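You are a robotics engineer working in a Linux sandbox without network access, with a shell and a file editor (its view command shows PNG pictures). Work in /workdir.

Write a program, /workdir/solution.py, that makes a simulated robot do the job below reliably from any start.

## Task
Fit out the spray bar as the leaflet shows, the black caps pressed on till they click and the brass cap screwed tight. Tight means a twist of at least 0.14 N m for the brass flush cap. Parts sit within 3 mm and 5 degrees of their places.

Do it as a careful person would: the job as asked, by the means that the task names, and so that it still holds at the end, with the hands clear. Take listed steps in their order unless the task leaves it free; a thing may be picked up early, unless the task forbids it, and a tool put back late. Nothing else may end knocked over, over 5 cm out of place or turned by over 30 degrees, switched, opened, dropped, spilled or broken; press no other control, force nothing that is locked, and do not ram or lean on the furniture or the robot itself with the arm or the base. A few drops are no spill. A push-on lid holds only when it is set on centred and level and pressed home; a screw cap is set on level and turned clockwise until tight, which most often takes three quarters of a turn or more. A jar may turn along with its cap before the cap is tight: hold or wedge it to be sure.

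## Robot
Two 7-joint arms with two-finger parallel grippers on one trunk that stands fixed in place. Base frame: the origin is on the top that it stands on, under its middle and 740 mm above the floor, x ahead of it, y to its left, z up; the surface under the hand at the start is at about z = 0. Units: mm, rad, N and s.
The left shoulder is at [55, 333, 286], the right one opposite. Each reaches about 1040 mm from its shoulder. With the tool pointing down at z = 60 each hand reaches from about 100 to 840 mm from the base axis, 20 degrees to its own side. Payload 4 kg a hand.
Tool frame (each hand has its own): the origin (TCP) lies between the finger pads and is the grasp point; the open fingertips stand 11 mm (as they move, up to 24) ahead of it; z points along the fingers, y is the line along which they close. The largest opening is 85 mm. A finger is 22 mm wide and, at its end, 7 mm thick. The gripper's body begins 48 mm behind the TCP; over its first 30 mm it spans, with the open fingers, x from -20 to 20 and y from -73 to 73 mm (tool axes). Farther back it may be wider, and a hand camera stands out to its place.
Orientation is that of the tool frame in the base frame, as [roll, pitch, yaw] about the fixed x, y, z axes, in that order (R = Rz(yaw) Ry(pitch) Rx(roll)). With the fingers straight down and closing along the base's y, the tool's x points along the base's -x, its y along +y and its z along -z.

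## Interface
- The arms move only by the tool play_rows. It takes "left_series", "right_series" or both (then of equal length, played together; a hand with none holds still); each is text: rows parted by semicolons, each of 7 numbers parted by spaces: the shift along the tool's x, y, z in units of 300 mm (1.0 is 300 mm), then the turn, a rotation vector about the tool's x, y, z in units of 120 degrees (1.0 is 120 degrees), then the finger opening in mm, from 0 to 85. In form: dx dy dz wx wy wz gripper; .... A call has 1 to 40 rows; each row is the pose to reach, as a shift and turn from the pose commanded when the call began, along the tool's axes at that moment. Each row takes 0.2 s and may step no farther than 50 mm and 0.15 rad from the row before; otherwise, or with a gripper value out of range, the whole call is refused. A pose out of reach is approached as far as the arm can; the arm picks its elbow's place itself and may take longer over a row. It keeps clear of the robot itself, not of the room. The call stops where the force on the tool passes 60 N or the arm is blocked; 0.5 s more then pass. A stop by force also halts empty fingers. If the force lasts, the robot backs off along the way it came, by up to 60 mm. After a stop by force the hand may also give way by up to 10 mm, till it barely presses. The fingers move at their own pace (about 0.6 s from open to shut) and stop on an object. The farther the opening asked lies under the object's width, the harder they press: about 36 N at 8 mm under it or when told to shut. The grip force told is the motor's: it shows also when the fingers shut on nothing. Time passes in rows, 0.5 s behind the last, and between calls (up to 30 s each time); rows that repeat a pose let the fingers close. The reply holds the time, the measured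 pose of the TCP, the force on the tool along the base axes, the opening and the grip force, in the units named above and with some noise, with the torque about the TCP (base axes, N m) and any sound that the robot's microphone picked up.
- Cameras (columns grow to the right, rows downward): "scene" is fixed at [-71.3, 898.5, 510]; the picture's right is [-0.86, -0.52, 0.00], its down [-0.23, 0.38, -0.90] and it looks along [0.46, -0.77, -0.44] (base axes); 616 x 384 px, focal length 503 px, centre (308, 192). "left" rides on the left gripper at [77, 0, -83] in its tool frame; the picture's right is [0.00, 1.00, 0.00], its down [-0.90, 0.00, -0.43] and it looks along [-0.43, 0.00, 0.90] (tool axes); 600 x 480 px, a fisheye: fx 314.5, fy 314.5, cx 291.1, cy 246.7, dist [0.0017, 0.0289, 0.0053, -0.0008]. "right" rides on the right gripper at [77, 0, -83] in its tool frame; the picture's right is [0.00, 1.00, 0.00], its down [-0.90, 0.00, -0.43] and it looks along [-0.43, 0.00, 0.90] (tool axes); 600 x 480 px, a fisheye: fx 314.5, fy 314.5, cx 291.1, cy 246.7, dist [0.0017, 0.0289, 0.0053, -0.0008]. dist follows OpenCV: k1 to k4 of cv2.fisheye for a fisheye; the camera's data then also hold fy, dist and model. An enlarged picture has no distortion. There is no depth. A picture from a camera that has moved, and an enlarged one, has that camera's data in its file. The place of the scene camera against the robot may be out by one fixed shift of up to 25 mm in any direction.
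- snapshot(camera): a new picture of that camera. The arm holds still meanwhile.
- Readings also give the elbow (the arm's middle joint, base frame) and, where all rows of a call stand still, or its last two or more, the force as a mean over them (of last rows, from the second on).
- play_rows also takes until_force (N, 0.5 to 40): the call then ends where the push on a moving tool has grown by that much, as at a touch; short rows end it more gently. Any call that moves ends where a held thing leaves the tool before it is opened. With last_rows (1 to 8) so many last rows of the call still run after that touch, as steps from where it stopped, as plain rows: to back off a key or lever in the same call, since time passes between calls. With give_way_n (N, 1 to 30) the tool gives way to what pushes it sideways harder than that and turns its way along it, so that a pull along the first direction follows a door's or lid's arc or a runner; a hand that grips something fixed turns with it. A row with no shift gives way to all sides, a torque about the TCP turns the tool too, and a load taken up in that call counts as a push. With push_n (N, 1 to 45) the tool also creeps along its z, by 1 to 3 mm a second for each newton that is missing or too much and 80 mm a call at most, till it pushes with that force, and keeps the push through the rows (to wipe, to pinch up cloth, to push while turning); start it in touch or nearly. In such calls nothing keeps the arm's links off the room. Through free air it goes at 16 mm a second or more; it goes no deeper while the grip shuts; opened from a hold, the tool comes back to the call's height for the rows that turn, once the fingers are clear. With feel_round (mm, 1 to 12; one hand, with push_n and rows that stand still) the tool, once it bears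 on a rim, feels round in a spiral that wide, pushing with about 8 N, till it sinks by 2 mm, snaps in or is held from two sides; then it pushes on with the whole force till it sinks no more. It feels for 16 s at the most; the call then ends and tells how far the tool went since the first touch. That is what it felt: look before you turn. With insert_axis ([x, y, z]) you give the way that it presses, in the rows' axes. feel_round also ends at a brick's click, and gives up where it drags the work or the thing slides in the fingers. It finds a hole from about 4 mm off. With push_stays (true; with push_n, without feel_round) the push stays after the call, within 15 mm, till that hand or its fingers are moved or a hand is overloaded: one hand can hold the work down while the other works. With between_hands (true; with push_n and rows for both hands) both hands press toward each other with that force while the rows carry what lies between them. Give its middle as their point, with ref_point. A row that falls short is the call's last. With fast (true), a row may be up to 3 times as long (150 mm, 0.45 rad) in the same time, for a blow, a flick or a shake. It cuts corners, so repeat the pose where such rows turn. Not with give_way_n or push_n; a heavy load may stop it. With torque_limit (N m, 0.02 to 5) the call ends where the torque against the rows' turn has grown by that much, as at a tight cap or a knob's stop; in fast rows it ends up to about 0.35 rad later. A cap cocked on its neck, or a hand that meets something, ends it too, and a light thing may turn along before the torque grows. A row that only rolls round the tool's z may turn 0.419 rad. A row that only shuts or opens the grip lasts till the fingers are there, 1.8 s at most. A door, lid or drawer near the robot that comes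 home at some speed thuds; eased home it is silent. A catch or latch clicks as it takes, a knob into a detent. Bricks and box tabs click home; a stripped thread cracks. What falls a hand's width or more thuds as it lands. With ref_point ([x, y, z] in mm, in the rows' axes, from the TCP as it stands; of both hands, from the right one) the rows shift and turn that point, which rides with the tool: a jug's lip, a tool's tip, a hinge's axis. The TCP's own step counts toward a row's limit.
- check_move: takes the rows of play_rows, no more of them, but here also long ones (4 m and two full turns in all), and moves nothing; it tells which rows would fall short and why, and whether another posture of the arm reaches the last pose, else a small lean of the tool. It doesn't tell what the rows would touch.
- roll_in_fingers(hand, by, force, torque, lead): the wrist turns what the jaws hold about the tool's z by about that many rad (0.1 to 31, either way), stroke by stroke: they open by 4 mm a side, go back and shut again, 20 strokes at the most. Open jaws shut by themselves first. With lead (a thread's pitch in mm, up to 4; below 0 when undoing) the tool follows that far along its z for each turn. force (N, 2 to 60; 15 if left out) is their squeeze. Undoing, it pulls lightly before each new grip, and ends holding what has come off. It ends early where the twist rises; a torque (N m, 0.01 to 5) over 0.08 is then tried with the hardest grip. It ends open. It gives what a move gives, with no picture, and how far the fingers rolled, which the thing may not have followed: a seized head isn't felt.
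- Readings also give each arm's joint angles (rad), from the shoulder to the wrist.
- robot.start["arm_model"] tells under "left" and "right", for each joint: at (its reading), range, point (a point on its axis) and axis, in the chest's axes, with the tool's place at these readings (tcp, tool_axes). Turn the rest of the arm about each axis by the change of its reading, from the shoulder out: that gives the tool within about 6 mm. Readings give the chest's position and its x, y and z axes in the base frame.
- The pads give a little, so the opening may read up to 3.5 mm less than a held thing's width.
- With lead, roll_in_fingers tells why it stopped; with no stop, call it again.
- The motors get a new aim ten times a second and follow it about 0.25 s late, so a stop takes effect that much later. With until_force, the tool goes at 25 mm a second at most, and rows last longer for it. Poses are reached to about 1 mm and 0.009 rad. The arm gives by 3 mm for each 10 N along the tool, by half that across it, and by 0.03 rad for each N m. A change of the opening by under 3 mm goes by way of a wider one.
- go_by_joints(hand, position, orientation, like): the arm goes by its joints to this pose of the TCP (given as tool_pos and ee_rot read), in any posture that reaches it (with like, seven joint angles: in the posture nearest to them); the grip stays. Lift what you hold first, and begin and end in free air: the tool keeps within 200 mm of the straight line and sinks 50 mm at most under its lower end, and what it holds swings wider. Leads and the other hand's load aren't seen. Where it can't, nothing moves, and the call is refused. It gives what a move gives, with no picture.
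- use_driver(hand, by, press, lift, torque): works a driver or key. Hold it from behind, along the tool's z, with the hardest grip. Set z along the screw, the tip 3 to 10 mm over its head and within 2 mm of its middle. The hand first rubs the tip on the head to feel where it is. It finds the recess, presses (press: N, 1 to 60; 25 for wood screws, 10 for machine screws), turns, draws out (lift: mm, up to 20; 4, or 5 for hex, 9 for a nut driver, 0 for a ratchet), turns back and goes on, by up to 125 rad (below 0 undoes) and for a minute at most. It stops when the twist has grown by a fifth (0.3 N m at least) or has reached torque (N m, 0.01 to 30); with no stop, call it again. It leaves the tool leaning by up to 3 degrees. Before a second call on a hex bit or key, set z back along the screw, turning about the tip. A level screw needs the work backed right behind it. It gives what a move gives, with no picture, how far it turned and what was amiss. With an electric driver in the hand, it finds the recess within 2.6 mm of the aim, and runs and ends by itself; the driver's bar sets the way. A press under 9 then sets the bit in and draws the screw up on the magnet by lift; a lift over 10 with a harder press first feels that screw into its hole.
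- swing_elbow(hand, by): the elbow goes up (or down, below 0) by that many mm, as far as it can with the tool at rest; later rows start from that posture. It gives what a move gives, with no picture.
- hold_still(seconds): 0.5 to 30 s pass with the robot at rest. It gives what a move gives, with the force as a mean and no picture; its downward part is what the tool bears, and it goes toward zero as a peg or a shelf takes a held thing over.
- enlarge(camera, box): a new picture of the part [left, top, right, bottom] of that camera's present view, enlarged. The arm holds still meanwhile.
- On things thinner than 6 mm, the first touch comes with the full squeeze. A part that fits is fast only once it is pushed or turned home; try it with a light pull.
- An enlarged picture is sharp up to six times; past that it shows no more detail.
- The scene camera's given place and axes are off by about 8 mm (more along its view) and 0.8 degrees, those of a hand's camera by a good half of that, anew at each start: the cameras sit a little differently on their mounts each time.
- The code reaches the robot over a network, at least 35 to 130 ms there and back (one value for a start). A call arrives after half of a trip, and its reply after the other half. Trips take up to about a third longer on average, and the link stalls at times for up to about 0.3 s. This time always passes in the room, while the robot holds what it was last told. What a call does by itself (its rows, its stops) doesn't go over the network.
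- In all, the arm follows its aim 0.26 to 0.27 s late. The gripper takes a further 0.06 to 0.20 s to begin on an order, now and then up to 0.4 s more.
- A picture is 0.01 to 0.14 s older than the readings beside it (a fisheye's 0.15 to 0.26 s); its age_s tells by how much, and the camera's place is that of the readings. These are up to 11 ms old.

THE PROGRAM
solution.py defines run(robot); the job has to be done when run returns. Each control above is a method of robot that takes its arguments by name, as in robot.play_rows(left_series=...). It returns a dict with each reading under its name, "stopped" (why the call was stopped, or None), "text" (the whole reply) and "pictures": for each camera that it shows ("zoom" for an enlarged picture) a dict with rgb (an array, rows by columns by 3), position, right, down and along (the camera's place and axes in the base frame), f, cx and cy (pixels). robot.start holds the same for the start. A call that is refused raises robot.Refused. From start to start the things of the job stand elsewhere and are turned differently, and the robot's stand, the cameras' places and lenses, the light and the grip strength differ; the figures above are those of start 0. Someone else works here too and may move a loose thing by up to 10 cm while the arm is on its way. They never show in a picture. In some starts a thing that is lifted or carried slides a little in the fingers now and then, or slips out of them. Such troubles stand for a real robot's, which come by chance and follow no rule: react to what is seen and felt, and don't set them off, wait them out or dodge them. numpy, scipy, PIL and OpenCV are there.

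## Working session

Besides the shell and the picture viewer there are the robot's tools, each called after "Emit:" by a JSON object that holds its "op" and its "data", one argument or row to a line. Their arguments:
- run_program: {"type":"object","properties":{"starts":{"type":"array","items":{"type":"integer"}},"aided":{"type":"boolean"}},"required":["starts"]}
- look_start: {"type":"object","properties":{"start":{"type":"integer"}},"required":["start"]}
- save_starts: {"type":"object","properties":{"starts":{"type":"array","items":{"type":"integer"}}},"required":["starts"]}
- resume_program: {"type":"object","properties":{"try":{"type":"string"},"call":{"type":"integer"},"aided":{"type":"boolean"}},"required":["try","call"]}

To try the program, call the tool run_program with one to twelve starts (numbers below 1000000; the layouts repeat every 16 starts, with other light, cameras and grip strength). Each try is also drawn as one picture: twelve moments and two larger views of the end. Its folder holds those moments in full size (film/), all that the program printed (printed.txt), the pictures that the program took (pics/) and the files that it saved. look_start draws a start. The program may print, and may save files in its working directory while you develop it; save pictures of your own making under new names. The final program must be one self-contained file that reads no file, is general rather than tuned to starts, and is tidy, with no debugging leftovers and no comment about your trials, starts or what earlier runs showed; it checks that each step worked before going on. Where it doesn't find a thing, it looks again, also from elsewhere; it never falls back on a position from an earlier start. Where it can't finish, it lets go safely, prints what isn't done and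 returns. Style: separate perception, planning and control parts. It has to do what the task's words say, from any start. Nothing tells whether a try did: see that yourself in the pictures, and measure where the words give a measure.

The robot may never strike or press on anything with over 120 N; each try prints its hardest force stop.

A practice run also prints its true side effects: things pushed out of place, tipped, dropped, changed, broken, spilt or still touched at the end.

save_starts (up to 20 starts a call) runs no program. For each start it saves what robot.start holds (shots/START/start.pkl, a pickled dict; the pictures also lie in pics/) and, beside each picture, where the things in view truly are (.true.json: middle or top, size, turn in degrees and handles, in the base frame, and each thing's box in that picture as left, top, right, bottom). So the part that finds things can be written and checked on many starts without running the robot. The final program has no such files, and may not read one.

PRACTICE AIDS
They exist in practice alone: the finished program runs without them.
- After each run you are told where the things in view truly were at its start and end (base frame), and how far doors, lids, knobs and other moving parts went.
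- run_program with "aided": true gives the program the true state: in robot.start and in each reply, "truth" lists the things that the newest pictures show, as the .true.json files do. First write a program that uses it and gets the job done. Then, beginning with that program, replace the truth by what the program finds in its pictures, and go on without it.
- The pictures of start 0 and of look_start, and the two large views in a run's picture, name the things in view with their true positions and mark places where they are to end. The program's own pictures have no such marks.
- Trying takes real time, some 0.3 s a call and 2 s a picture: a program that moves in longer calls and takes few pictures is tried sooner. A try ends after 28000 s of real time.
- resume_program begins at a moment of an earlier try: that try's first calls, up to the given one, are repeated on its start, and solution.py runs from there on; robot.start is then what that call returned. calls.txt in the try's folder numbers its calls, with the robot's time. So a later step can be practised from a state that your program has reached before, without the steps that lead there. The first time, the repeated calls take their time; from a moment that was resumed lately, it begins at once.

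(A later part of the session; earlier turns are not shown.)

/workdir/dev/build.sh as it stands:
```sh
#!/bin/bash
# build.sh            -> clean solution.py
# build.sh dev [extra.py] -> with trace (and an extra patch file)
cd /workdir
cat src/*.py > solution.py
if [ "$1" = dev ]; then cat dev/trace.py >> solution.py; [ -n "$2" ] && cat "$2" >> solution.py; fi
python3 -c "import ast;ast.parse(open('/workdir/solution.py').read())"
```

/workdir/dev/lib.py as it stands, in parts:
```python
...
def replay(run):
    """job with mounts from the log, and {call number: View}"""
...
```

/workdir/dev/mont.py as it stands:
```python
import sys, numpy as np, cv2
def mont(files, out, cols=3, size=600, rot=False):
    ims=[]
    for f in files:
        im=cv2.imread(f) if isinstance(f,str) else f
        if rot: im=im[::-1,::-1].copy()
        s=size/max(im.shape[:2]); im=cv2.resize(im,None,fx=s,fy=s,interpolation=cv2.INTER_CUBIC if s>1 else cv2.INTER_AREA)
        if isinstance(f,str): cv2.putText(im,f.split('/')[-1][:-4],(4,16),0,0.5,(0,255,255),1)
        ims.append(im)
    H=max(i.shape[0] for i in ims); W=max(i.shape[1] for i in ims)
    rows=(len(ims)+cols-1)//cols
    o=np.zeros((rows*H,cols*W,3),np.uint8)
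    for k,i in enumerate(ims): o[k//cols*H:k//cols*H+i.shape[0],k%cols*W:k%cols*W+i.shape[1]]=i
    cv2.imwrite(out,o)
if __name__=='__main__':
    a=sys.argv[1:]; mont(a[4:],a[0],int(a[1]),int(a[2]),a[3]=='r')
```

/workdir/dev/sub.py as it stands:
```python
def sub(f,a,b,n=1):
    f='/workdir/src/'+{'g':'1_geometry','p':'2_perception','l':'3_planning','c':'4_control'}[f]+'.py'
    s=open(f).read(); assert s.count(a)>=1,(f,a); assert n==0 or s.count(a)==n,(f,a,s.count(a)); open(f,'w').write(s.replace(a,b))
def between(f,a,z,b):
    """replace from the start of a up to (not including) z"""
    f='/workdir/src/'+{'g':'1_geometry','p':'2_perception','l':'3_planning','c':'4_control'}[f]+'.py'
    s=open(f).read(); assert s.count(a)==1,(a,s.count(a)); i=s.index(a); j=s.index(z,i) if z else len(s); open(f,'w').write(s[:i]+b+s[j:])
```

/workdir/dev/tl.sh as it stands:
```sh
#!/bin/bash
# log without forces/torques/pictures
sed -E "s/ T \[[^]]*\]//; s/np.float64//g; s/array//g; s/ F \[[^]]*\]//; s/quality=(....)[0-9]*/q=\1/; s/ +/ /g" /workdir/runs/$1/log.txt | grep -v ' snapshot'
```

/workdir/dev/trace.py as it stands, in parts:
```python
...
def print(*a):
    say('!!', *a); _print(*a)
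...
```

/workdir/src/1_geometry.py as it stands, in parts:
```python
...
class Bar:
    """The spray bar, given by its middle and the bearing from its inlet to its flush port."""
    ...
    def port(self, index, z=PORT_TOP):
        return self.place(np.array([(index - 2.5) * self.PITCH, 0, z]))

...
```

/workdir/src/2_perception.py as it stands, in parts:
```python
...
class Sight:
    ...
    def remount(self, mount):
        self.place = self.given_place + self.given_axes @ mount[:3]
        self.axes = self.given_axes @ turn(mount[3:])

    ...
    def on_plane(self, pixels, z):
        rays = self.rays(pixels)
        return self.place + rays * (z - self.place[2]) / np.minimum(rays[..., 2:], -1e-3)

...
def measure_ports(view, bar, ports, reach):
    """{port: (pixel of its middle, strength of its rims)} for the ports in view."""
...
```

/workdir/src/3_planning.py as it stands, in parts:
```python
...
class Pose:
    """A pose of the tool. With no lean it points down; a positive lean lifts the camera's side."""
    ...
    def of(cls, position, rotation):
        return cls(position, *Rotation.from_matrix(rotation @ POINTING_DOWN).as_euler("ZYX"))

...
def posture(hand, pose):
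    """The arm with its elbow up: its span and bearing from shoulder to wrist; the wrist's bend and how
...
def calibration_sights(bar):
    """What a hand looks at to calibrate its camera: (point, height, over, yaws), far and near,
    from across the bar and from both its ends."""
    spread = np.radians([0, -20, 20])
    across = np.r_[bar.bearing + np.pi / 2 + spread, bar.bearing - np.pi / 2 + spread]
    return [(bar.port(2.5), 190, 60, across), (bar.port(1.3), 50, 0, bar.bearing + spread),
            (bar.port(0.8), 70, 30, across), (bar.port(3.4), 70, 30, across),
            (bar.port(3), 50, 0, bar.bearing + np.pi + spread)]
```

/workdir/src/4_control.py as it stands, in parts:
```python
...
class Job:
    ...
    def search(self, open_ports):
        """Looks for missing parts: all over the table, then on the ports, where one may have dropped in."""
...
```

View /workdir/runs/018_start17/film.png

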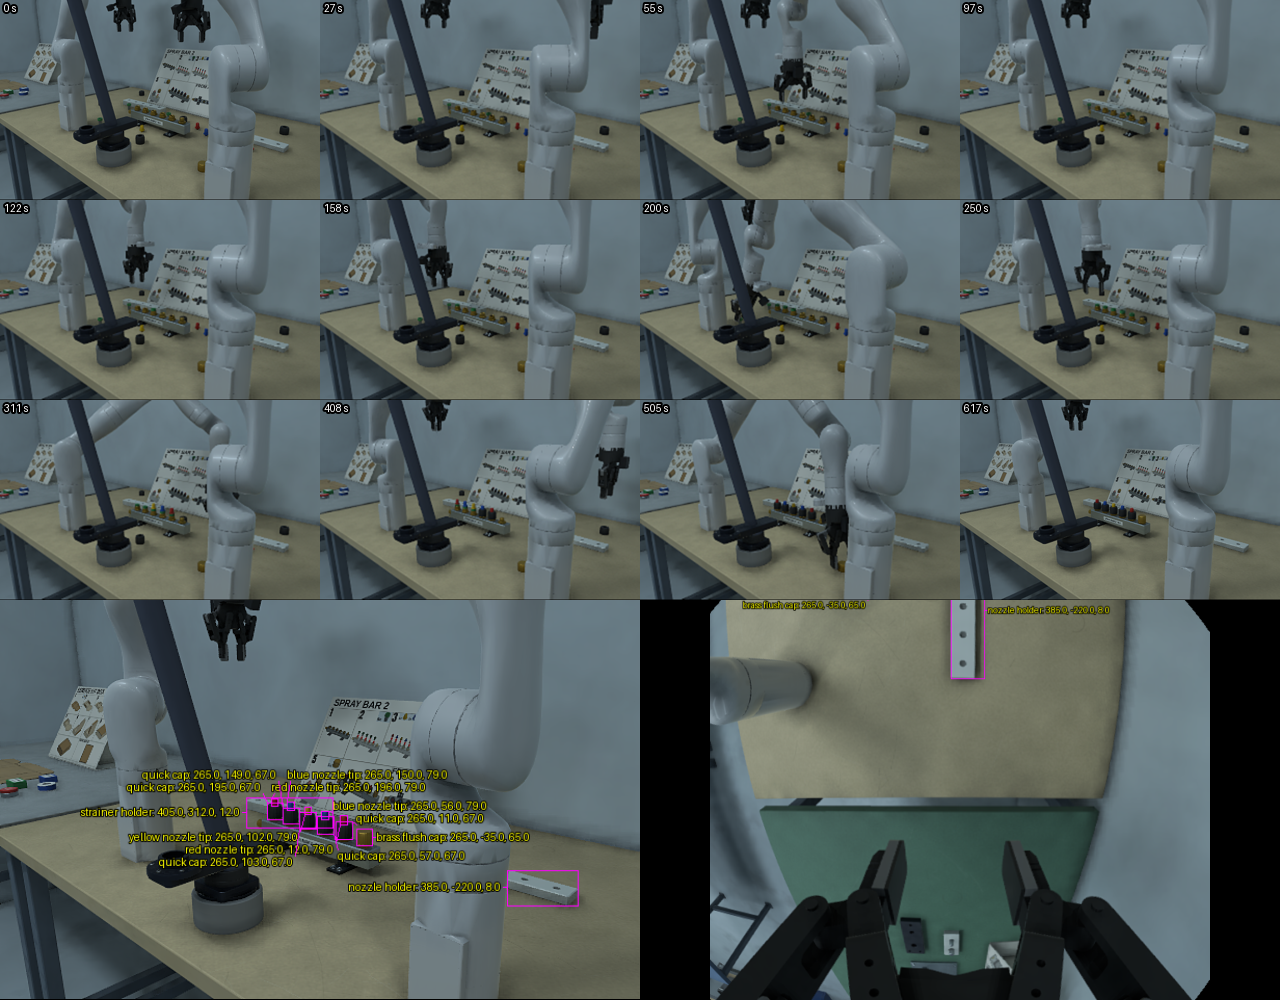

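```bash
cd /workdir && for r in runs/016_* runs/017_* runs/018_*; do echo "$r $(grep '^ *calibrate' $r/log.txt | sed -E 's/np.float64|array|calibrate//g; s/ +/ /g; s/ [0-9.]+s$//' | tail -2 | tr '\n' ' ')"; done; dev/tl.sh 018_start15 | sed -n '15,75p' | cut -c1-200
```

```text
runs/016_start10  (([-1.99, -0.13, 6.91, 7.93, -9.89, 5.23]), Bar[215.31 130.77] 4.7126, (0.29))  (([ 1.6 , -2.28, 7.78, 0.72, 8.25, 2.88]), Bar[214.45 130.55] 4.7162, (0.2)) 
runs/016_start11  (([ 4.36, 3.88, -3.66, -4.96, 6.18, 1.31]), Bar[264.65 30.18] 4.7113, (0.18))  (([ 2.98, 2.87, 1.82, 5.53, -5.21, 5.57]), Bar[265.3 29.03] 4.7147, (0.37)) 
runs/016_start6  (([-0.87, 0.38, -2.33, 12.25, -2.51, 4.94]), Bar[315.2 30.31] 4.7099, (0.31))  (([-0.17, -1.15, 6.05, -3.68, -5.52, -5.49]), Bar[314.77 29.96] 4.7116, (0.33)) 
runs/016_start7  (([ 0.34, -0.53, -1.83, -0.17, -3.23, -0.14]), Bar[265.87 130.55] 4.7141, (0.27))  (([-0.27, -1.58, 7.74, 5.13, 3.19, 3.23]), Bar[264.84 130.88] 4.7117, (0.24)) 
runs/017_start0  (([ 0.63, 4.71, 5.54, -2.53, -14.7 , -5.66]), Bar[315.32 129.97] 4.7089, (0.21))  (([-0.39, 0.17, -5.33, -1.39, -8. , -9.85]), Bar[314.77 130.73] 4.7118, (0.25)) 
runs/017_start2  (([ 4.4 , 1.25, -4.28, 4.64, 6.59, -3.11]), Bar[315.97 -19.19] 4.7117, (0.22))  (([-2.68, 3.22, 5.86, -1.44, -2.71, 3.6 ]), Bar[314.55 -19.33] 4.7151, (0.24)) 
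runs/017_start3  (([-0.73, -5.77, 3.27, 1.4 , 6.27, -1.01]), Bar[315.51 180.8 ] 4.7168, (0.57))  (([-1.04, -1.84, 0.57, -7.1 , 7.04, 3.55]), Bar[314.05 180.16] 4.7128, (0.3)) 
runs/017_start4  (([ -1.03, -2.41, 7.33, 4.92, -11.65, 5.35]), Bar[265.05 31.06] 4.7113, (0.3))  (([-0.42, 1.78, 0.75, 5.24, -6.36, -4.04]), Bar[264.63 30.49] 4.7142, (0.31)) 
runs/017_start5  (([-1.98, 3.44, 8.26, 1.26, -2.84, -1.41]), Bar[315.55 29.07] 4.7174, (0.35))  (([ 3.19, -2.47, 11.47, 10.55, -0.52, -4.13]), Bar[315.44 30.11] 4.7104, (0.22)) 
runs/017_start8  (([-1.27, -1.9 , 12.96, -2.22, -3.57, 3.86]), Bar[315.21 80.85] 4.7104, (0.15))  (([-0.99, 1.58, 11.42, 0.52, 4. , -0.73]), Bar[314.38 80.27] 4.7127, (0.23)) 
runs/018_start13  (([-3.2 , -6.31, -3.51, 0.46, 6.6 , -1.88]), Bar[314.41 -19.49] 4.7124, (0.26))  (([ 1.66, -0.59, -1.17, 7.01, 2.99, 11.47]), Bar[315.41 -20.36] 4.7129, (0.18)) 
runs/018_start14  (([ 0.61, 2.66, -4.71, -2.6 , 3.14, -4.4 ]), Bar[215.69 -20.24] 4.7132, (0.21))  (([-1.39, 4.35, 2.56, 8.57, 5.92, 2.32]), Bar[215.18 -19.49] 4.7145, (0.2)) 
runs/018_start15  (([-1.04, 3.08, -0.73, -2.87, 8.2 , -3.3 ]), Bar[313.55 180.14] 4.7254, (0.62))  (([ -3.47, -0.37, -5.7 , 2.91, -11.68, 3.11]), Bar[315.28 179.65] 4.7122, (0.34)) 
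runs/018_start17  (([-0.9 , -0.5 , -4.52, 2.43, -4.1 , -3.59]), Bar[264.76 79.56] 4.7117, (0.2))  (([-4.62, -0.03, -6.39, 2.78, -0.35, 8.35]), Bar[265.72 80.02] 4.7137, (0.35)) 
runs/018_start28  (([-2.18, -0.59, -5.01, 5.45, -4.48, 0.91]), Bar[ 307.28 -215.62] 5.4959, (0.24))  (([ 0.23, 1.11, 5.35, -1.79, -3.73, 1.61]), Bar[ 307.78 -216.56] 5.5009, (0.19)) 
runs/018_start9  (([ 1.12, -2.05, -1.47, -0.66, 12.25, 9.51]), Bar[314.63 30.93] 4.7133, (0.31))  (([-0.72, -2.92, -5.13, 0.79, -4.69, -6.42]), Bar[314.49 29.54] 4.7116, (0.16)) 
 find_bar Bar[308. 178.] 1.5828 3.0s
25 t=37.8 play r 11 [253. 158.4 253.9] [-159.5 0.3 -0.1] w 85.4 0.1 q [ 1.3 0.6 0.2 1.3 -0.1 1.3 -0.7] 
26 enlarge {'camera': 'right', 'box': [112, 0, 469, 356]}
28 t=41.4 play r 14 [311. 122.9 114.4] [110.7 0.1 -0.1] w 85.4 0.3 q [ 1.4 0.7 0.6 1.5 -0.5 1. -1.9] 
29 enlarge {'camera': 'right', 'box': [92, 73, 492, 473]}
31 t=43.8 play r 8 [280.2 109.4 132.8] [160.9 -0.1 0.1] w 85.4 0.0 q [ 1.3 0.6 0.4 1.6 -0.3 1. -1.2] 
32 enlarge {'camera': 'right', 'box': [87, 0, 487, 400]}
34 t=45.9 play r 7 [281.9 210.2 133.9] [-159.5 -0.2 -0.2] w 85.4 0.1 q [ 1.3 0.8 0.2 1.2 -0.1 1.1 -0.7] 
35 enlarge {'camera': 'right', 'box': [91, 3, 491, 403]}
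37 t=48.3 play r 8 [308.1 202.2 114. ] [-109.1 0.1 0.2] w 85.4 0.1 q [ 1.1 0.8 -0. 1.2 0. 1.1 0.1] 
38 enlarge {'camera': 'right', 'box': [91, 71, 491, 471]}
 calibrate (([-0.95, 3.03, -0.63, -3.3 , 8.08, -2.25]), Bar[313.5 180.12] 1.5826, (0.54)) 2.6s
 orient_bar Bar[313.5 180.12] 4.7242 0.1s
 calibrate (([-1.04, 3.08, -0.73, -2.87, 8.2 , -3.3 ]), Bar[313.55 180.14] 4.7254, (0.62)) 3.0s
40 t=58.2 play r 17 [ 371.7 -442.4 381.6] [-90.4 -0.1 0.1] w 85.4 0.0 q [ 0. 0. 0.4 1.6 -0. 1.5 1.9] 
42 t=61.1 play l 11 [369.9 201.4 253.5] [20.8 0.3 0. ] w 85.1 0.0 q [ 0.6 0.1 0.2 1.9 -0. 1.1 2.4] 
43 enlarge {'camera': 'left', 'box': [112, 0, 468, 355]}
45 t=66.3 play l 22 [331.5 224.8 152.3] [-175.9 0.1 -0.1] w 85.1 0.1 q [ 0.8 0.2 0.5 2.2 -0.2 0.7 -0.2] 
46 t=68.9 play l 10 [311.5 235.1 112.5] [-109.4 0.1 0.2] w 85.1 0.1 q [ 1. 0.3 0.8 2.4 -0.4 0.6 -1.1] 
47 enlarge {'camera': 'left', 'box': [91, 71, 491, 471]}
49 t=71.5 play l 8 [283.7 247.6 133.6] [-159.1 0.1 0.3] w 85.1 0.0 q [ 0.9 0.1 0.6 2.4 -0.2 0.6 -0.5] 
50 enlarge {'camera': 'left', 'box': [89, 0, 489, 400]}
52 t=73.0 play l 4 [285. 129.5 131.9] [-159.5 -0.4 -0.2] w 85.1 0.1 q [ 1.2 0.3 0.5 2.2 -0.2 0.7 -0.8] 
53 enlarge {'camera': 'left', 'box': [93, 0, 493, 400]}
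55 t=76.6 play l 14 [313.5 157.3 113.1] [111. 0. -0.] w 85.1 0.1 q [ 0.7 0.3 0.1 2.2 -0.1 0.6 0.7] 
56 enlarge {'camera': 'left', 'box': [90, 72, 490, 472]}
 calibrate (([ -3.47, -0.37, -5.7 , 2.91, -11.68, 3.11]), Bar[315.28 179.65] 4.7122, (0.34)) 3.1s
 find_leaflet [510. 147.5 -1.63] 1.1s
 find_far_edge [743.61 133.98 -1.56] 0.9s
 find_racks [([436. , 479. , 1.57]), ([ 434. , -117. , 1.57])] 1.8s
< survey ([[-61.0, 1529.0], [735.0, 1534.0], [-49.0, -471.0], [747.0, -466.0]], [('black cap', 225, -77), ('black cap', 237, 78), ('black cap', 414, 143), ('black cap', 462, 291), ('black cap', 541, 5
STATE 0 after call 56
> examine (strainer[429.2 190.5 0. ][0. 0. 1.], 'left')
58 t=89.2 play l 5 [404.5 257.2 155.9] [111.1 0. -0. ] w 50.2 0.0 q [ 0.4 0.3 0.2 2. -0.1 0.8 1.1] 
60 enlarge {'camera': 'left', 'box': [238, 70, 347, 179]}
 locate Fit(part=strainer[431.6 196. -0. ][-0. 0. 1.], q=0.91) 0.2s
< plan ('left', Grasp(hand='left', pose=[431.6 196. 44.1][111. 0. 0.], held=strainer[ 0. 0. 44.1][ 0. 0. -1.], width=19.5, opening=33.5), Placing(pose=[315.3 202.7 88.4][450. 0. 0.], port=2)) 0.2s
62 t=92.7 play l 4 [431.8 195.5 77.7] [111. -0.1 0.1] w 33.1 0.1 q [ 0.4 0.5 0.1 2. -0.1 0.6 1. ] 
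63 enlarge {'camera': 'left', 'box': [240, 202, 358, 320]}
 locate Fit(part=strainer[431.7 196.3 -0. ][-0. 0. 1.], q=0.88) 0.3s
64 t=95.2 play l 8 {'until_force': 5} [430.9 194.8 45. ] [111.1 0. -0. ] w 33.1 0.1 q [ 0.4 0.6 0.1 2. -0.1 0.5 1. ] 
65 t=96.4 play l 1 [431.3 194.8 45.2] [111.1 0. -0. ] w 19.0 21.8 q [ 0.4 0.6 0.1 2. -0.1 0.5 1. ] 
66 enlarge {'camera': 'left', 'box': [239, 234, 362, 356]}
 fit_held_part q 0.92 shift [-0.19 -0.01 1.21] tilt [-0.02 0.01 0. ] 0.1s
 gauge_held_part excess 1.5 0.1s
67 t=97.6 play l 2 [430.4 196.2 89.1] [111. 0.2 0. ] w 19.0 21.5 q [ 0.5 0.5 0.2 2. -0.1 0.6 1. ] 
69 t=99.3 play l 5 [314.9 200.8 119. ] [90. -0.2 -0.3] w 19.0 22.0 q [ 0.5 0.3 0.1 2.3 -0. 0.6 1.1] 
70 enlarge {'camera': 'left', 'box': [240, 233, 363, 356]}
 fit_held_part q 0.88 shift [-0.32 -0.02 1.14] tilt [-0.02 0.01 0. ] 0.1s
> seat (strainer[-0.8 0. 45.7][-0. -0. -1.], Placing(pose=[315.3 201.8 89.9][450. -0. 0.], port=2), ([315.29, 202.65, 63.4 ]), ([ 0.72, -0.04, 0.25]))
71 t=100.5 play l 2 {'until_force': 5} [315. 202.7 111.9] [90.1 0. 0.1] w 19.0 22.0 q [ 0.5 0.3 0. 2.3 -0. 0.6 1.1] 
72 t=101.3 play l 1 {'until_force': 5} [315.2 201.6 110.7] [90. 0. 0.1] w 19.0 22.1 q [ 0.5 0.3 0. 2.3 -0. 0.6 1.1] 
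73 t=102.0 play l 1 {'until_force': 5} [314.4 201.3 110.7] [90. 0. 0.1] w 19.0 21.6 q [ 0.5 0.3 0. 2.3 -0. 0.6 1.1] 
74 t=104.4 play l 9 {'until_force': 9} [314.6 202. 89.1] [90.1 0. 0.2] w 19.0 22.0 q [ 0.5 0.4 0. 2.3 -0. 0.5 1.1] 
 LETGO left strainer 2 foot-port [-0.1 0.1 43.7] yaw 90 lean 0
75 t=105.6 play l 1 [314.6 202.1 87.2] [90.1 0. 0.2] w 28.3 0.0 q [ 0.5 0.4 0. 2.3 -0. 0.5 1.1] 
76 t=106.6 play l 2 [313.5 201.3 137.7] [89.8 0.2 -0.3] w 28.3 0.0 q [ 0.5 0.2 0. 2.3 -0. 0.6 1.1] 
77 enlarge {'camera': 'left', 'box': [244, 195, 353, 304]}
 fit_on_port Fit(part=strainer[315.2 202.6 44.4][-0.02 -0.01 1. ], q=0.79) 0.1s
> examine (strainer[383.9 307.6 0. ][0. 0. 1.], 'left')
79 t=108.6 play l 6 [386.9 377.9 152.7] [89.7 0. 0. ] w 50.6 0.0 q [ 0. 0.3 0.2 2.1 -0.1 0.8 1.8] 
```

```bash
cd /workdir/dev && cat > t19.py <<'E'
from lib import *
def show(run,calls,truebar):
    job,V,log=replay(run)
    views=[V[n] for n in calls]; h='left' if views[0].camera is job.arms['left'].camera else 'right'
    bar=job.scene.bars[h]; print(run,h,bar.origin,bar.bearing)
    for n,v in zip(calls,views):
        v.remount(v.camera.mount)
        m=measure_ports(v,bar,range(5),4)
        print(n,v.tool_position.round(),'span',round(posture(h,Pose.of(v.tool_position,v.tool_rotation)).span),' '.join(f'{k}:{(v.on_plane(p,63.4)-truebar.port(k))[:2]}' for k,(p,s) in m.items()))
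show('018_start15',(26,29,32,35,38),Bar(315,180,1.5*np.pi))
show('018_start15',(43,47,50,53,56),Bar(315,180,1.5*np.pi))
E
python3 t19.py; cat seats.py | head -30; python3 seats.py 017_start0 017_start2 017_start3 017_start4 017_start5 017_start8 018_start9 018_start13 018_start14 018_start15 018_start17 018_start28 | tail -40
```

```text
018_start15 right [313.55 180.14   0.  ] 4.7254
26 [252. 158. 253.] span 592 0:[-2.92 -0.03] 1:[-2.45  0.29] 2:[-1.89  0.61] 3:[-1.31  0.68] 4:[-0.66  0.94]
29 [310. 122. 114.] span 535 2:[-1.94  0.38] 3:[-1.22  0.5 ] 4:[-0.8   0.56]
32 [280. 109. 133.] span 516 1:[-1.32 -0.98] 2:[-0.89 -0.2 ] 3:[-0.63  0.29] 4:[-0.53  0.77]
35 [281. 209. 133.] span 604 0:[-2.48 -1.21] 1:[-1.94 -0.67] 2:[-1.45 -0.64] 3:[-0.86 -0.45] 4:[-0.21 -0.75]
38 [307. 202. 114.] span 602 1:[-2.38 -0.05] 2:[-1.93  0.15] 3:[-1.56  0.28] 4:[-0.82  0.16]
018_start15 left [315.28 179.65   0.  ] 4.7122
43 [370. 202. 254.] span 436 0:[-0.41 -1.1 ] 1:[-0.18 -0.69] 2:[-0.14 -0.23] 3:[ 0.28 -0.25] 4:[ 0.3 -0.2]
47 [312. 235. 113.] span 301 0:[ 0.6  -0.42] 1:[ 0.17 -0.31] 2:[-0.01 -0.31] 3:[ 0.39 -0.55]
50 [284. 247. 134.] span 285 0:[ 0.35 -0.24] 1:[ 0.51 -0.26] 2:[ 0.43 -0.  ] 3:[ 0.22 -0.21] 4:[ 0.58 -0.16]
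53 [285. 129. 132.] span 342 1:[ 0.52 -0.73] 2:[ 0.2  -0.51] 3:[ 0.2  -0.74] 4:[ 0.06 -0.73]
56 [314. 157. 114.] span 337 1:[ 0.3  -0.16] 2:[ 0.35 -0.02] 3:[ 0.13 -0.53] 4:[ 0.5  -0.02]
import sys,re
for run in sys.argv[1:]:
    cur=None; last_t=0
    for l in open(f'/workdir/runs/{run}/log.txt'):
        m=re.search(r't=([\d.]+)',l)
        if l.startswith('> seat'):
            kind=l[8:l.index('[')]; cur=[kind]; t0=last_t
        elif cur is not None and 'LETGO' in l:
            print(run,' '.join(cur),'|',re.search(r'foot-port (\[.*?\])',l).group(1),re.search(r'lean.*',l).group(0),'%.0fs'%(last_t-t0)); cur=None
        elif cur is not None and m and ' play ' in l:
            z=float(re.search(r"\} \[(.*?)\]|  \[(.*?)\]",l).group(0).strip('} []').split()[2])
            tag='F' if 'feel_round' in l else 'L' if "'until_force': 9" in l else 'u' if "'until_force': 5" in l else 'P' if 'until_force' in l else 'm'
            cur.append(tag if tag=='u' and 'stopped' not in l else '%s%.1f%s%s'%(tag,z,'!' if "'stopped'" in l else '','*' if 'snap' in l or 'click' in l else ''))
        elif l.startswith('!!'): print(run,l.strip()[:100])
        if m: last_t=float(m.group(1))
018_start15 black cap u L83.4 P81.2* | [-0.1 -0.9 52.7] lean 0 6s
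018_start15 black cap u L86.9 P82.5* | [ 0.4 -1.8 50.7] lean 0 6s
018_start15 black cap u u L86.7 P83.8* | [-0.  -0.1 51.9] lean 0 6s
018_start15 brass cap u u L87.2 | [-0.6 -1.1 59.6] lean -10 4s
018_start15 !! The spray bar is fitted out; the brass cap took a twist of 0.21 N m.
018_start17 strainer u u L88.8 | [ 0.1  0.1 43.9] lean 0 4s
018_start17 strainer u L83.7 | [ 1.  -0.7 43.7] lean -49 4s
018_start17 strainer u u L86.8 | [ 0.1 -1.  44.4] lean -30 4s
018_start17 strainer u u u L90.0 | [ 0.1 -0.5 44.2] lean -20 5s
018_start17 strainer u u u L88.4 | [ 0.4 -0.3 44.1] lean 0 6s
018_start17 yellow tip u L103.6 | [ 0.8 -0.7 66.1] lean -10 3s
018_start17 red tip u u L101.1 | [-0.5 -0.2 66.3] lean 0 4s
018_start17 blue tip u L101.3 | [-0.2 -0.6 66.5] lean 0 3s
018_start17 blue tip u u u L101.7 | [-0.  -0.2 66. ] lean 0 4s
018_start17 red tip u L102.9 | [ 0.   0.2 66.7] lean -10 3s
018_start17 black cap u u u L86.7 P85.5* | [ 0.1 -0.9 54. ] lean -1 7s
018_start17 black cap u L86.1 P85.2* | [ 0.1  0.5 54.6] lean 0 6s
018_start17 black cap u u L86.5 P85.4* | [ 0.3  0.5 54.3] lean 1 7s
018_start17 black cap u u u L85.1 P84.0* | [ 0.4 -0.6 54. ] lean 0 7s
018_start17 black cap u u L84.7 P83.5* | [ 0.1 -1.  53.8] lean 0 7s
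018_start17 brass cap u u L88.3 | [-0.2  0.5 58.8] lean -10 4s
018_start17 !! The spray bar is fitted out; the brass cap took a twist of 0.21 N m.
018_start28 strainer u u u L88.0 | [-0.   0.4 45.1] lean 0 5s
018_start28 strainer u u u L89.2 | [ 0.1  0.  44.3] lean 0 6s
018_start28 strainer u u u L90.7 | [-0.5  0.6 43.4] lean 10 6s
018_start28 strainer u u u L89.1 | [-0.1 -0.1 43.4] lean 0 6s
018_start28 strainer u u L88.0 | [-0.3  0.1 44.6] lean 0 4s
018_start28 yellow tip u u L105.0 | [ 0.2  0.5 66.3] lean 0 4s
018_start28 blue tip u u L102.9 | [-0.   0.6 66.3] lean -10 4s
018_start28 red tip u u L101.7 | [-0.1  0.  66.6] lean 0 4s
018_start28 red tip u u u L102.2 | [-0.7  0.2 66.1] lean 0 5s
018_start28 blue tip u u L100.7 | [-0.1  0.6 66.4] lean 0 4s
018_start28 black cap u L88.3 P86.0* | [ 0.6 -0.1 52.8] lean -10 6s
018_start28 black cap u L85.1 P83.9* | [ 1.2 -0.3 53.8] lean -1 6s
018_start28 !! Trying again: the black cap is not under the hand
018_start28 black cap u u u L85.7 P82.3* | [ 0.1 -0.1 51.5] lean 0 7s
018_start28 black cap u u u L87.7 P85.1* | [-0.4  0.9 52.6] lean 20 8s
018_start28 black cap u u u L85.6 P84.4* | [ 0.4 -0.4 54.2] lean 0 8s
018_start28 brass cap u u L89.8 | [ 0.2  0.8 59. ] lean 10 4s
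018_start28 !! The spray bar is fitted out; the brass cap took a twist of 0.21 N m.
```

```bash
cd /workdir/dev && python3 seats.py $(ls ../runs | grep '^01[678]') > /tmp/seats.txt; grep -c '|' /tmp/seats.txt; grep ' F[0-9]' /tmp/seats.txt; grep 'black' /tmp/seats.txt | grep '|' | grep -v '\*'; python3 - <<'E'
import re,numpy as np
d={}
for l in open('/tmp/seats.txt'):
    if '|' in l:
        v=np.array(re.search(r'\[(.*?)\]',l.split('|')[1]).group(1).split(),float); k=l.split()[1]; k='tip' if k in('red','blue','yellow') else k
        d.setdefault(k,[]).append((np.hypot(*v[:2]),v[2]))
for k,v in d.items():
    v=np.array(v); print(k,len(v),np.percentile(v[:,0],[50,90,99]).round(1),np.percentile(v[:,1],[0,5,50,95,100]).round(1))
E
```

```text
256
016_start11 blue tip u u u L108.1! F102.3! | [ 0.7 -0.2 66.8] lean -10 7s
016_start11 red tip u u u L89.6! F86.5 | [ 0.7  0.5 71. ] lean -56 22s
016_start11 black cap u u L105.7! F85.2!* | [-0.2  0.8 53.7] lean 1 7s
016_start6 black cap u L101.0! F84.6! P83.5* | [-0.5 -1.3 54.1] lean -1 12s
016_start7 blue tip u L110.6! F104.7! | [ 0.6 -0.5 66.9] lean -20 6s
017_start2 black cap u u u L93.9! F86.3! P84.8* | [-0.1 -0.7 53.8] lean -2 14s
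017_start2 black cap u u u L93.6! F86.3! P84.9* | [-0.1 -0.9 53.9] lean -1 14s
017_start3 black cap u L105.1! F84.7! P83.3* | [-0.7  2.  53.3] lean 0 9s
017_start3 black cap u u L106.6! F88.4! P87.7 m88.2 P86.0* | [-0.2 -1.7 53.8] lean -10 13s
017_start3 black cap u u u L95.0! F86.0!* | [ 0.1  1.2 53.9] lean -30 8s
017_start5 black cap u u u L92.9! F83.6!* | [-0.2  1.3 54. ] lean 0 9s
017_start5 black cap u L107.4! F87.2!* | [ 0.1  2.  54.2] lean -20 12s
017_start8 black cap u u u L105.4! F87.7!* | [-0.5 -1.4 53.8] lean -21 11s
018_start13 black cap u u u L92.7! F85.4! P83.8* | [-0.   0.4 53.5] lean 0 15s
018_start13 black cap u u L95.8! F88.2! P87.2 m87.5 P86.0* | [-0.2  0.3 53.6] lean -21 16s
018_start14 blue tip u u u L109.9! F103.7! | [ 0.3  1.3 67.1] lean -40 9s
018_start15 red tip u u u L109.7! F102.0! | [ 3.9 -1.7 64.3] lean -10 12s
018_start9 black cap u u u L94.9! F86.3!* | [ 0.5  1.6 53.8] lean -31 9s
strainer 80 [0.4 0.8 1.1] [43.4 43.6 44.1 46.4 48. ]
tip 80 [0.6 0.9 1.9] [64.3 66.1 66.5 67.1 71.8]
black 80 [0.9 1.5 2. ] [50.7 51.8 53.9 54.3 54.6]
brass 16 [0.9 1.4 1.5] [58.4 58.6 58.9 59.4 59.6]
```

```bash
cd /workdir/dev && python3 - <<'E'
from sub import *
sub('l','''    return [(bar.port(2.5), 190, 60, across), (bar.port(1.3), 50, 0, bar.bearing + spread),
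            (bar.port(0.8), 70, 30, across), (bar.port(3.4), 70, 30, across),
            (bar.port(3), 50, 0, bar.bearing + np.pi + spread)]''','''    return [(bar.port(2.5), 190, 60, across), (bar.port(1.2), 50, 0, bar.bearing + spread),
            (bar.port(0.6), 70, 30, across), (bar.port(4.2), 70, 30, across),
            (bar.port(3.7), 50, 0, bar.bearing + np.pi + spread)]''')
E
cd .. && dev/build.sh dev; for s in 28 13; do dev/tl.sh 018_start$s | grep -B8 -A12 '!! Trying' | cut -c1-200 | grep -v enlarge; echo; done;  dev/tl.sh 018_start15 | grep -B4 -A3 '!! Trying again: a str' | cut -c1-200
```

```text
> examine (black cap[331.7 -6.9 0. ][0. 0. 1.], 'right')
321 t=400.3 play r 6 [341.1 -15.5 152.9] [135.2 -0.1 0.2] w 49.7 0.1 q [ 0.4 0.6 -0.7 1.8 0.4 0.9 -2. ] 
 locate Fit(part=black cap[328.7 -7.5 0. ][-0. 0. 1.], q=0.89) 0.2s
< plan ('right', Grasp(hand='right', pose=[328.7 -7.5 30. ][450. 0. 0.], held=black cap[ 0. 0. 30.][ 0. 0. -1.], width=30, opening=44), Placing(pose=[ 226.1 -134.1 85.3][495. 0. 0.], port=0)) 0.3s
325 t=405.0 play r 8 [327.6 -7.1 65.5] [89.9 0.1 0. ] w 43.6 0.0 q [ 0.6 0.6 -0.4 1.9 0.4 0.7 -2.8] 
 locate Fit(part=black cap[349.3 10.3 0. ][0. 0. 1.], q=0.0) 0.2s
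!! Trying again: the black cap is not under the hand
327 t=406.4 play r 1 [327.6 -7.1 64.8] [90. 0.1 -0.1] w 49.6 0.0 q [ 0.6 0.6 -0.4 1.9 0.4 0.7 -2.8] 
328 t=407.8 play r 4 [327.5 -5.8 129.7] [89.9 0.1 -0.1] w 49.6 0.0 q [ 0.6 0.5 -0.4 1.8 0.2 0.8 -2.7] {'right hand out of reach, approached as far as the arm can': 'row 4 (row 4: the arm would meet th
329 t=408.6 play r 5 [327.5 -5.7 129.9] [90. 0.1 -0.1] w 49.6 0.1 q [ 0.6 0.5 -0.4 1.8 0.2 0.8 -2.7] {'right hand out of reach, approached as far as the arm can': 'row 1 (row 1: the arm would meet the
> examine (black cap[ 394.6 -499.3 0. ][0. 0. 1.], 'right')
332 t=412.6 play r 13 [ 397.5 -509.3 152.1] [90. 0. 0.] w 49.6 0.1 q [-0.7 0.4 -0.3 1.9 0.1 0.8 -1.2] 
 locate Fit(part=black cap[ 400.4 -493.5 0. ][0. 0. 1.], q=0.80) 0.2s
< plan ('right', Grasp(hand='right', pose=[ 400.4 -493.5 30. ][90. 0. 0.], held=black cap[ 0. 0. 30.][ 0. 0. -1.], width=30, opening=44), Placing(pose=[ 291. -199.3 85.3][495. 0. 0.], port=2)) 0.1s
336 t=416.0 play r 3 [ 398.8 -493.6 66.2] [89.9 -0.1 0.2] w 44.3 0.1 q [-0.6 0.6 -0.2 2.1 0.2 0.5 -1.3] 
 locate Fit(part=black cap[ 400.4 -493.6 0. ][0. 0. 1.], q=0.80) 0.2s
338 t=418.7 play r 8 {'until_force': 5} [ 401. -495.1 30.6] [90.3 -0.1 -0.2] w 44.3 0.0 q [-0.6 0.6 -0.2 2.1 0.2 0.4 -1.3] 

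> examine (strainer[233.8 31.1 0. ][0. 0. 1.], 'left')
58 t=84.1 play l 5 [208.2 97.1 152.9] [110.1 0. -0. ] w 50.3 0.1 q [ 0.7 0.2 -0.4 2.2 0.1 0.7 0.1] 
 locate Fit(part=strainer[235.3 29.3 0. ][-0. -0. 1.], q=0.95) 0.2s
< plan ('left', Grasp(hand='left', pose=[235.3 29.3 44.1][110. 0. 0.], held=strainer[ 0. 0. 44.1][ 0. 0. -1.], width=19.5, opening=33.5), Placing(pose=[315.4 48.6 88.4][450. 0. 0.], port=1)) 0.3s
62 t=87.7 play l 4 [236.1 30.1 81.2] [110.1 -0.1 0. ] w 33.1 0.0 q [ 0.8 0.5 -0.3 2.1 0.3 0.6 -0.1] 
 locate Fit(part=strainer[232. 41.1 6.2][-0.88 -0.44 0.19], q=0.11) 0.2s
!! Trying again: the strainer is not under the hand
64 t=89.0 play l 1 [236.1 30.1 81.1] [110.1 -0.1 0. ] w 39.2 0.0 q [ 0.8 0.5 -0.3 2.1 0.3 0.6 -0.1] 
65 t=90.1 play l 3 [236. 27.8 149.8] [110.2 -0.1 0.2] w 39.2 0.0 q [ 0.7 0.3 -0.4 2. 0.2 0.8 -0. ] 
66 t=91.5 play l 4 [235. 28.7 228.8] [110.1 -0.1 0.2] w 39.2 0.0 q [ 0.7 0.2 -0.4 1.9 0.1 1. 0.1] 
> examine (strainer[139.7 -3.3 0. ][0. 0. 1.], 'left')
69 t=93.8 play l 5 [115.4 64.5 153.5] [110.2 -0.1 0.1] w 50.5 0.1 q [ 0.9 0.2 -0.5 2.3 0.1 0.7 -0.3] 
 locate Fit(part=strainer[158.3 5. 6.2][-0.94 -0.28 0.19], q=0.84) 0.2s
< plan ('left', Grasp(hand='left', pose=[131. -3.2 31.9][-163. 0. 0.], held=strainer[28.6 0. 25.8][-0.98 0. -0.19], width=19.5, opening=33.5), Placing(pose=[162.5 52.8 31.5][330. 0. 0.], port=None)) 3
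73 t=103.3 play l 17 [131.9 -4.5 67.4] [-163.3 -0.1 -0. ] w 33.2 0.1 q [ 1.3 0.5 -0.1 2.2 0.1 0.5 -1.8] 
 locate Fit(part=strainer[158.7 5.1 6.2][-0.94 -0.28 0.19], q=0.82) 0.3s
75 t=105.9 play l 8 {'until_force': 5} [130.5 -2.8 32.8] [-163.3 -0.1 0.1] w 33.2 0.0 q [ 1.3 0.6 -0.1 2.2 0.1 0.4 -1.8] 

 fit_on_port Fit(part=strainer[314.4 111.1 43.5][-0.03 -0.01 1. ], q=0.82) 0.1s
> examine (strainer[273.8 387.8 0. ][0. 0. 1.], 'left')
150 t=223.9 play r 15 [ 367.5 -442. 383.4] [-89.8 0. -0.3] w 28.3 0.1 q [ 0. 0. 0.4 1.6 -0. 1.5 1.9] 
152 t=226.1 play l 7 [272. 457.4 153.1] [90.2 0.1 0.1] w 50.3 0.1 q [-0. 0.1 0.6 2.4 -0.1 0.7 2.2] 
!! Trying again: a strainer is no longer where it was
154 t=228.1 play l 1 [272.3 457.3 153.2] [90.1 0.1 0.1] w 56.7 0.1 q [-0. 0.1 0.6 2.4 -0.1 0.7 2.2] 
155 t=229.5 play l 4 [271.3 458.1 229.3] [90.1 0.1 -0. ] w 56.7 0.2 q [ 0. -0.1 0.5 2.2 0. 1. 2.1] 
> examine (strainer[320. 417.6 0. ][0. 0. 1.], 'left')
```

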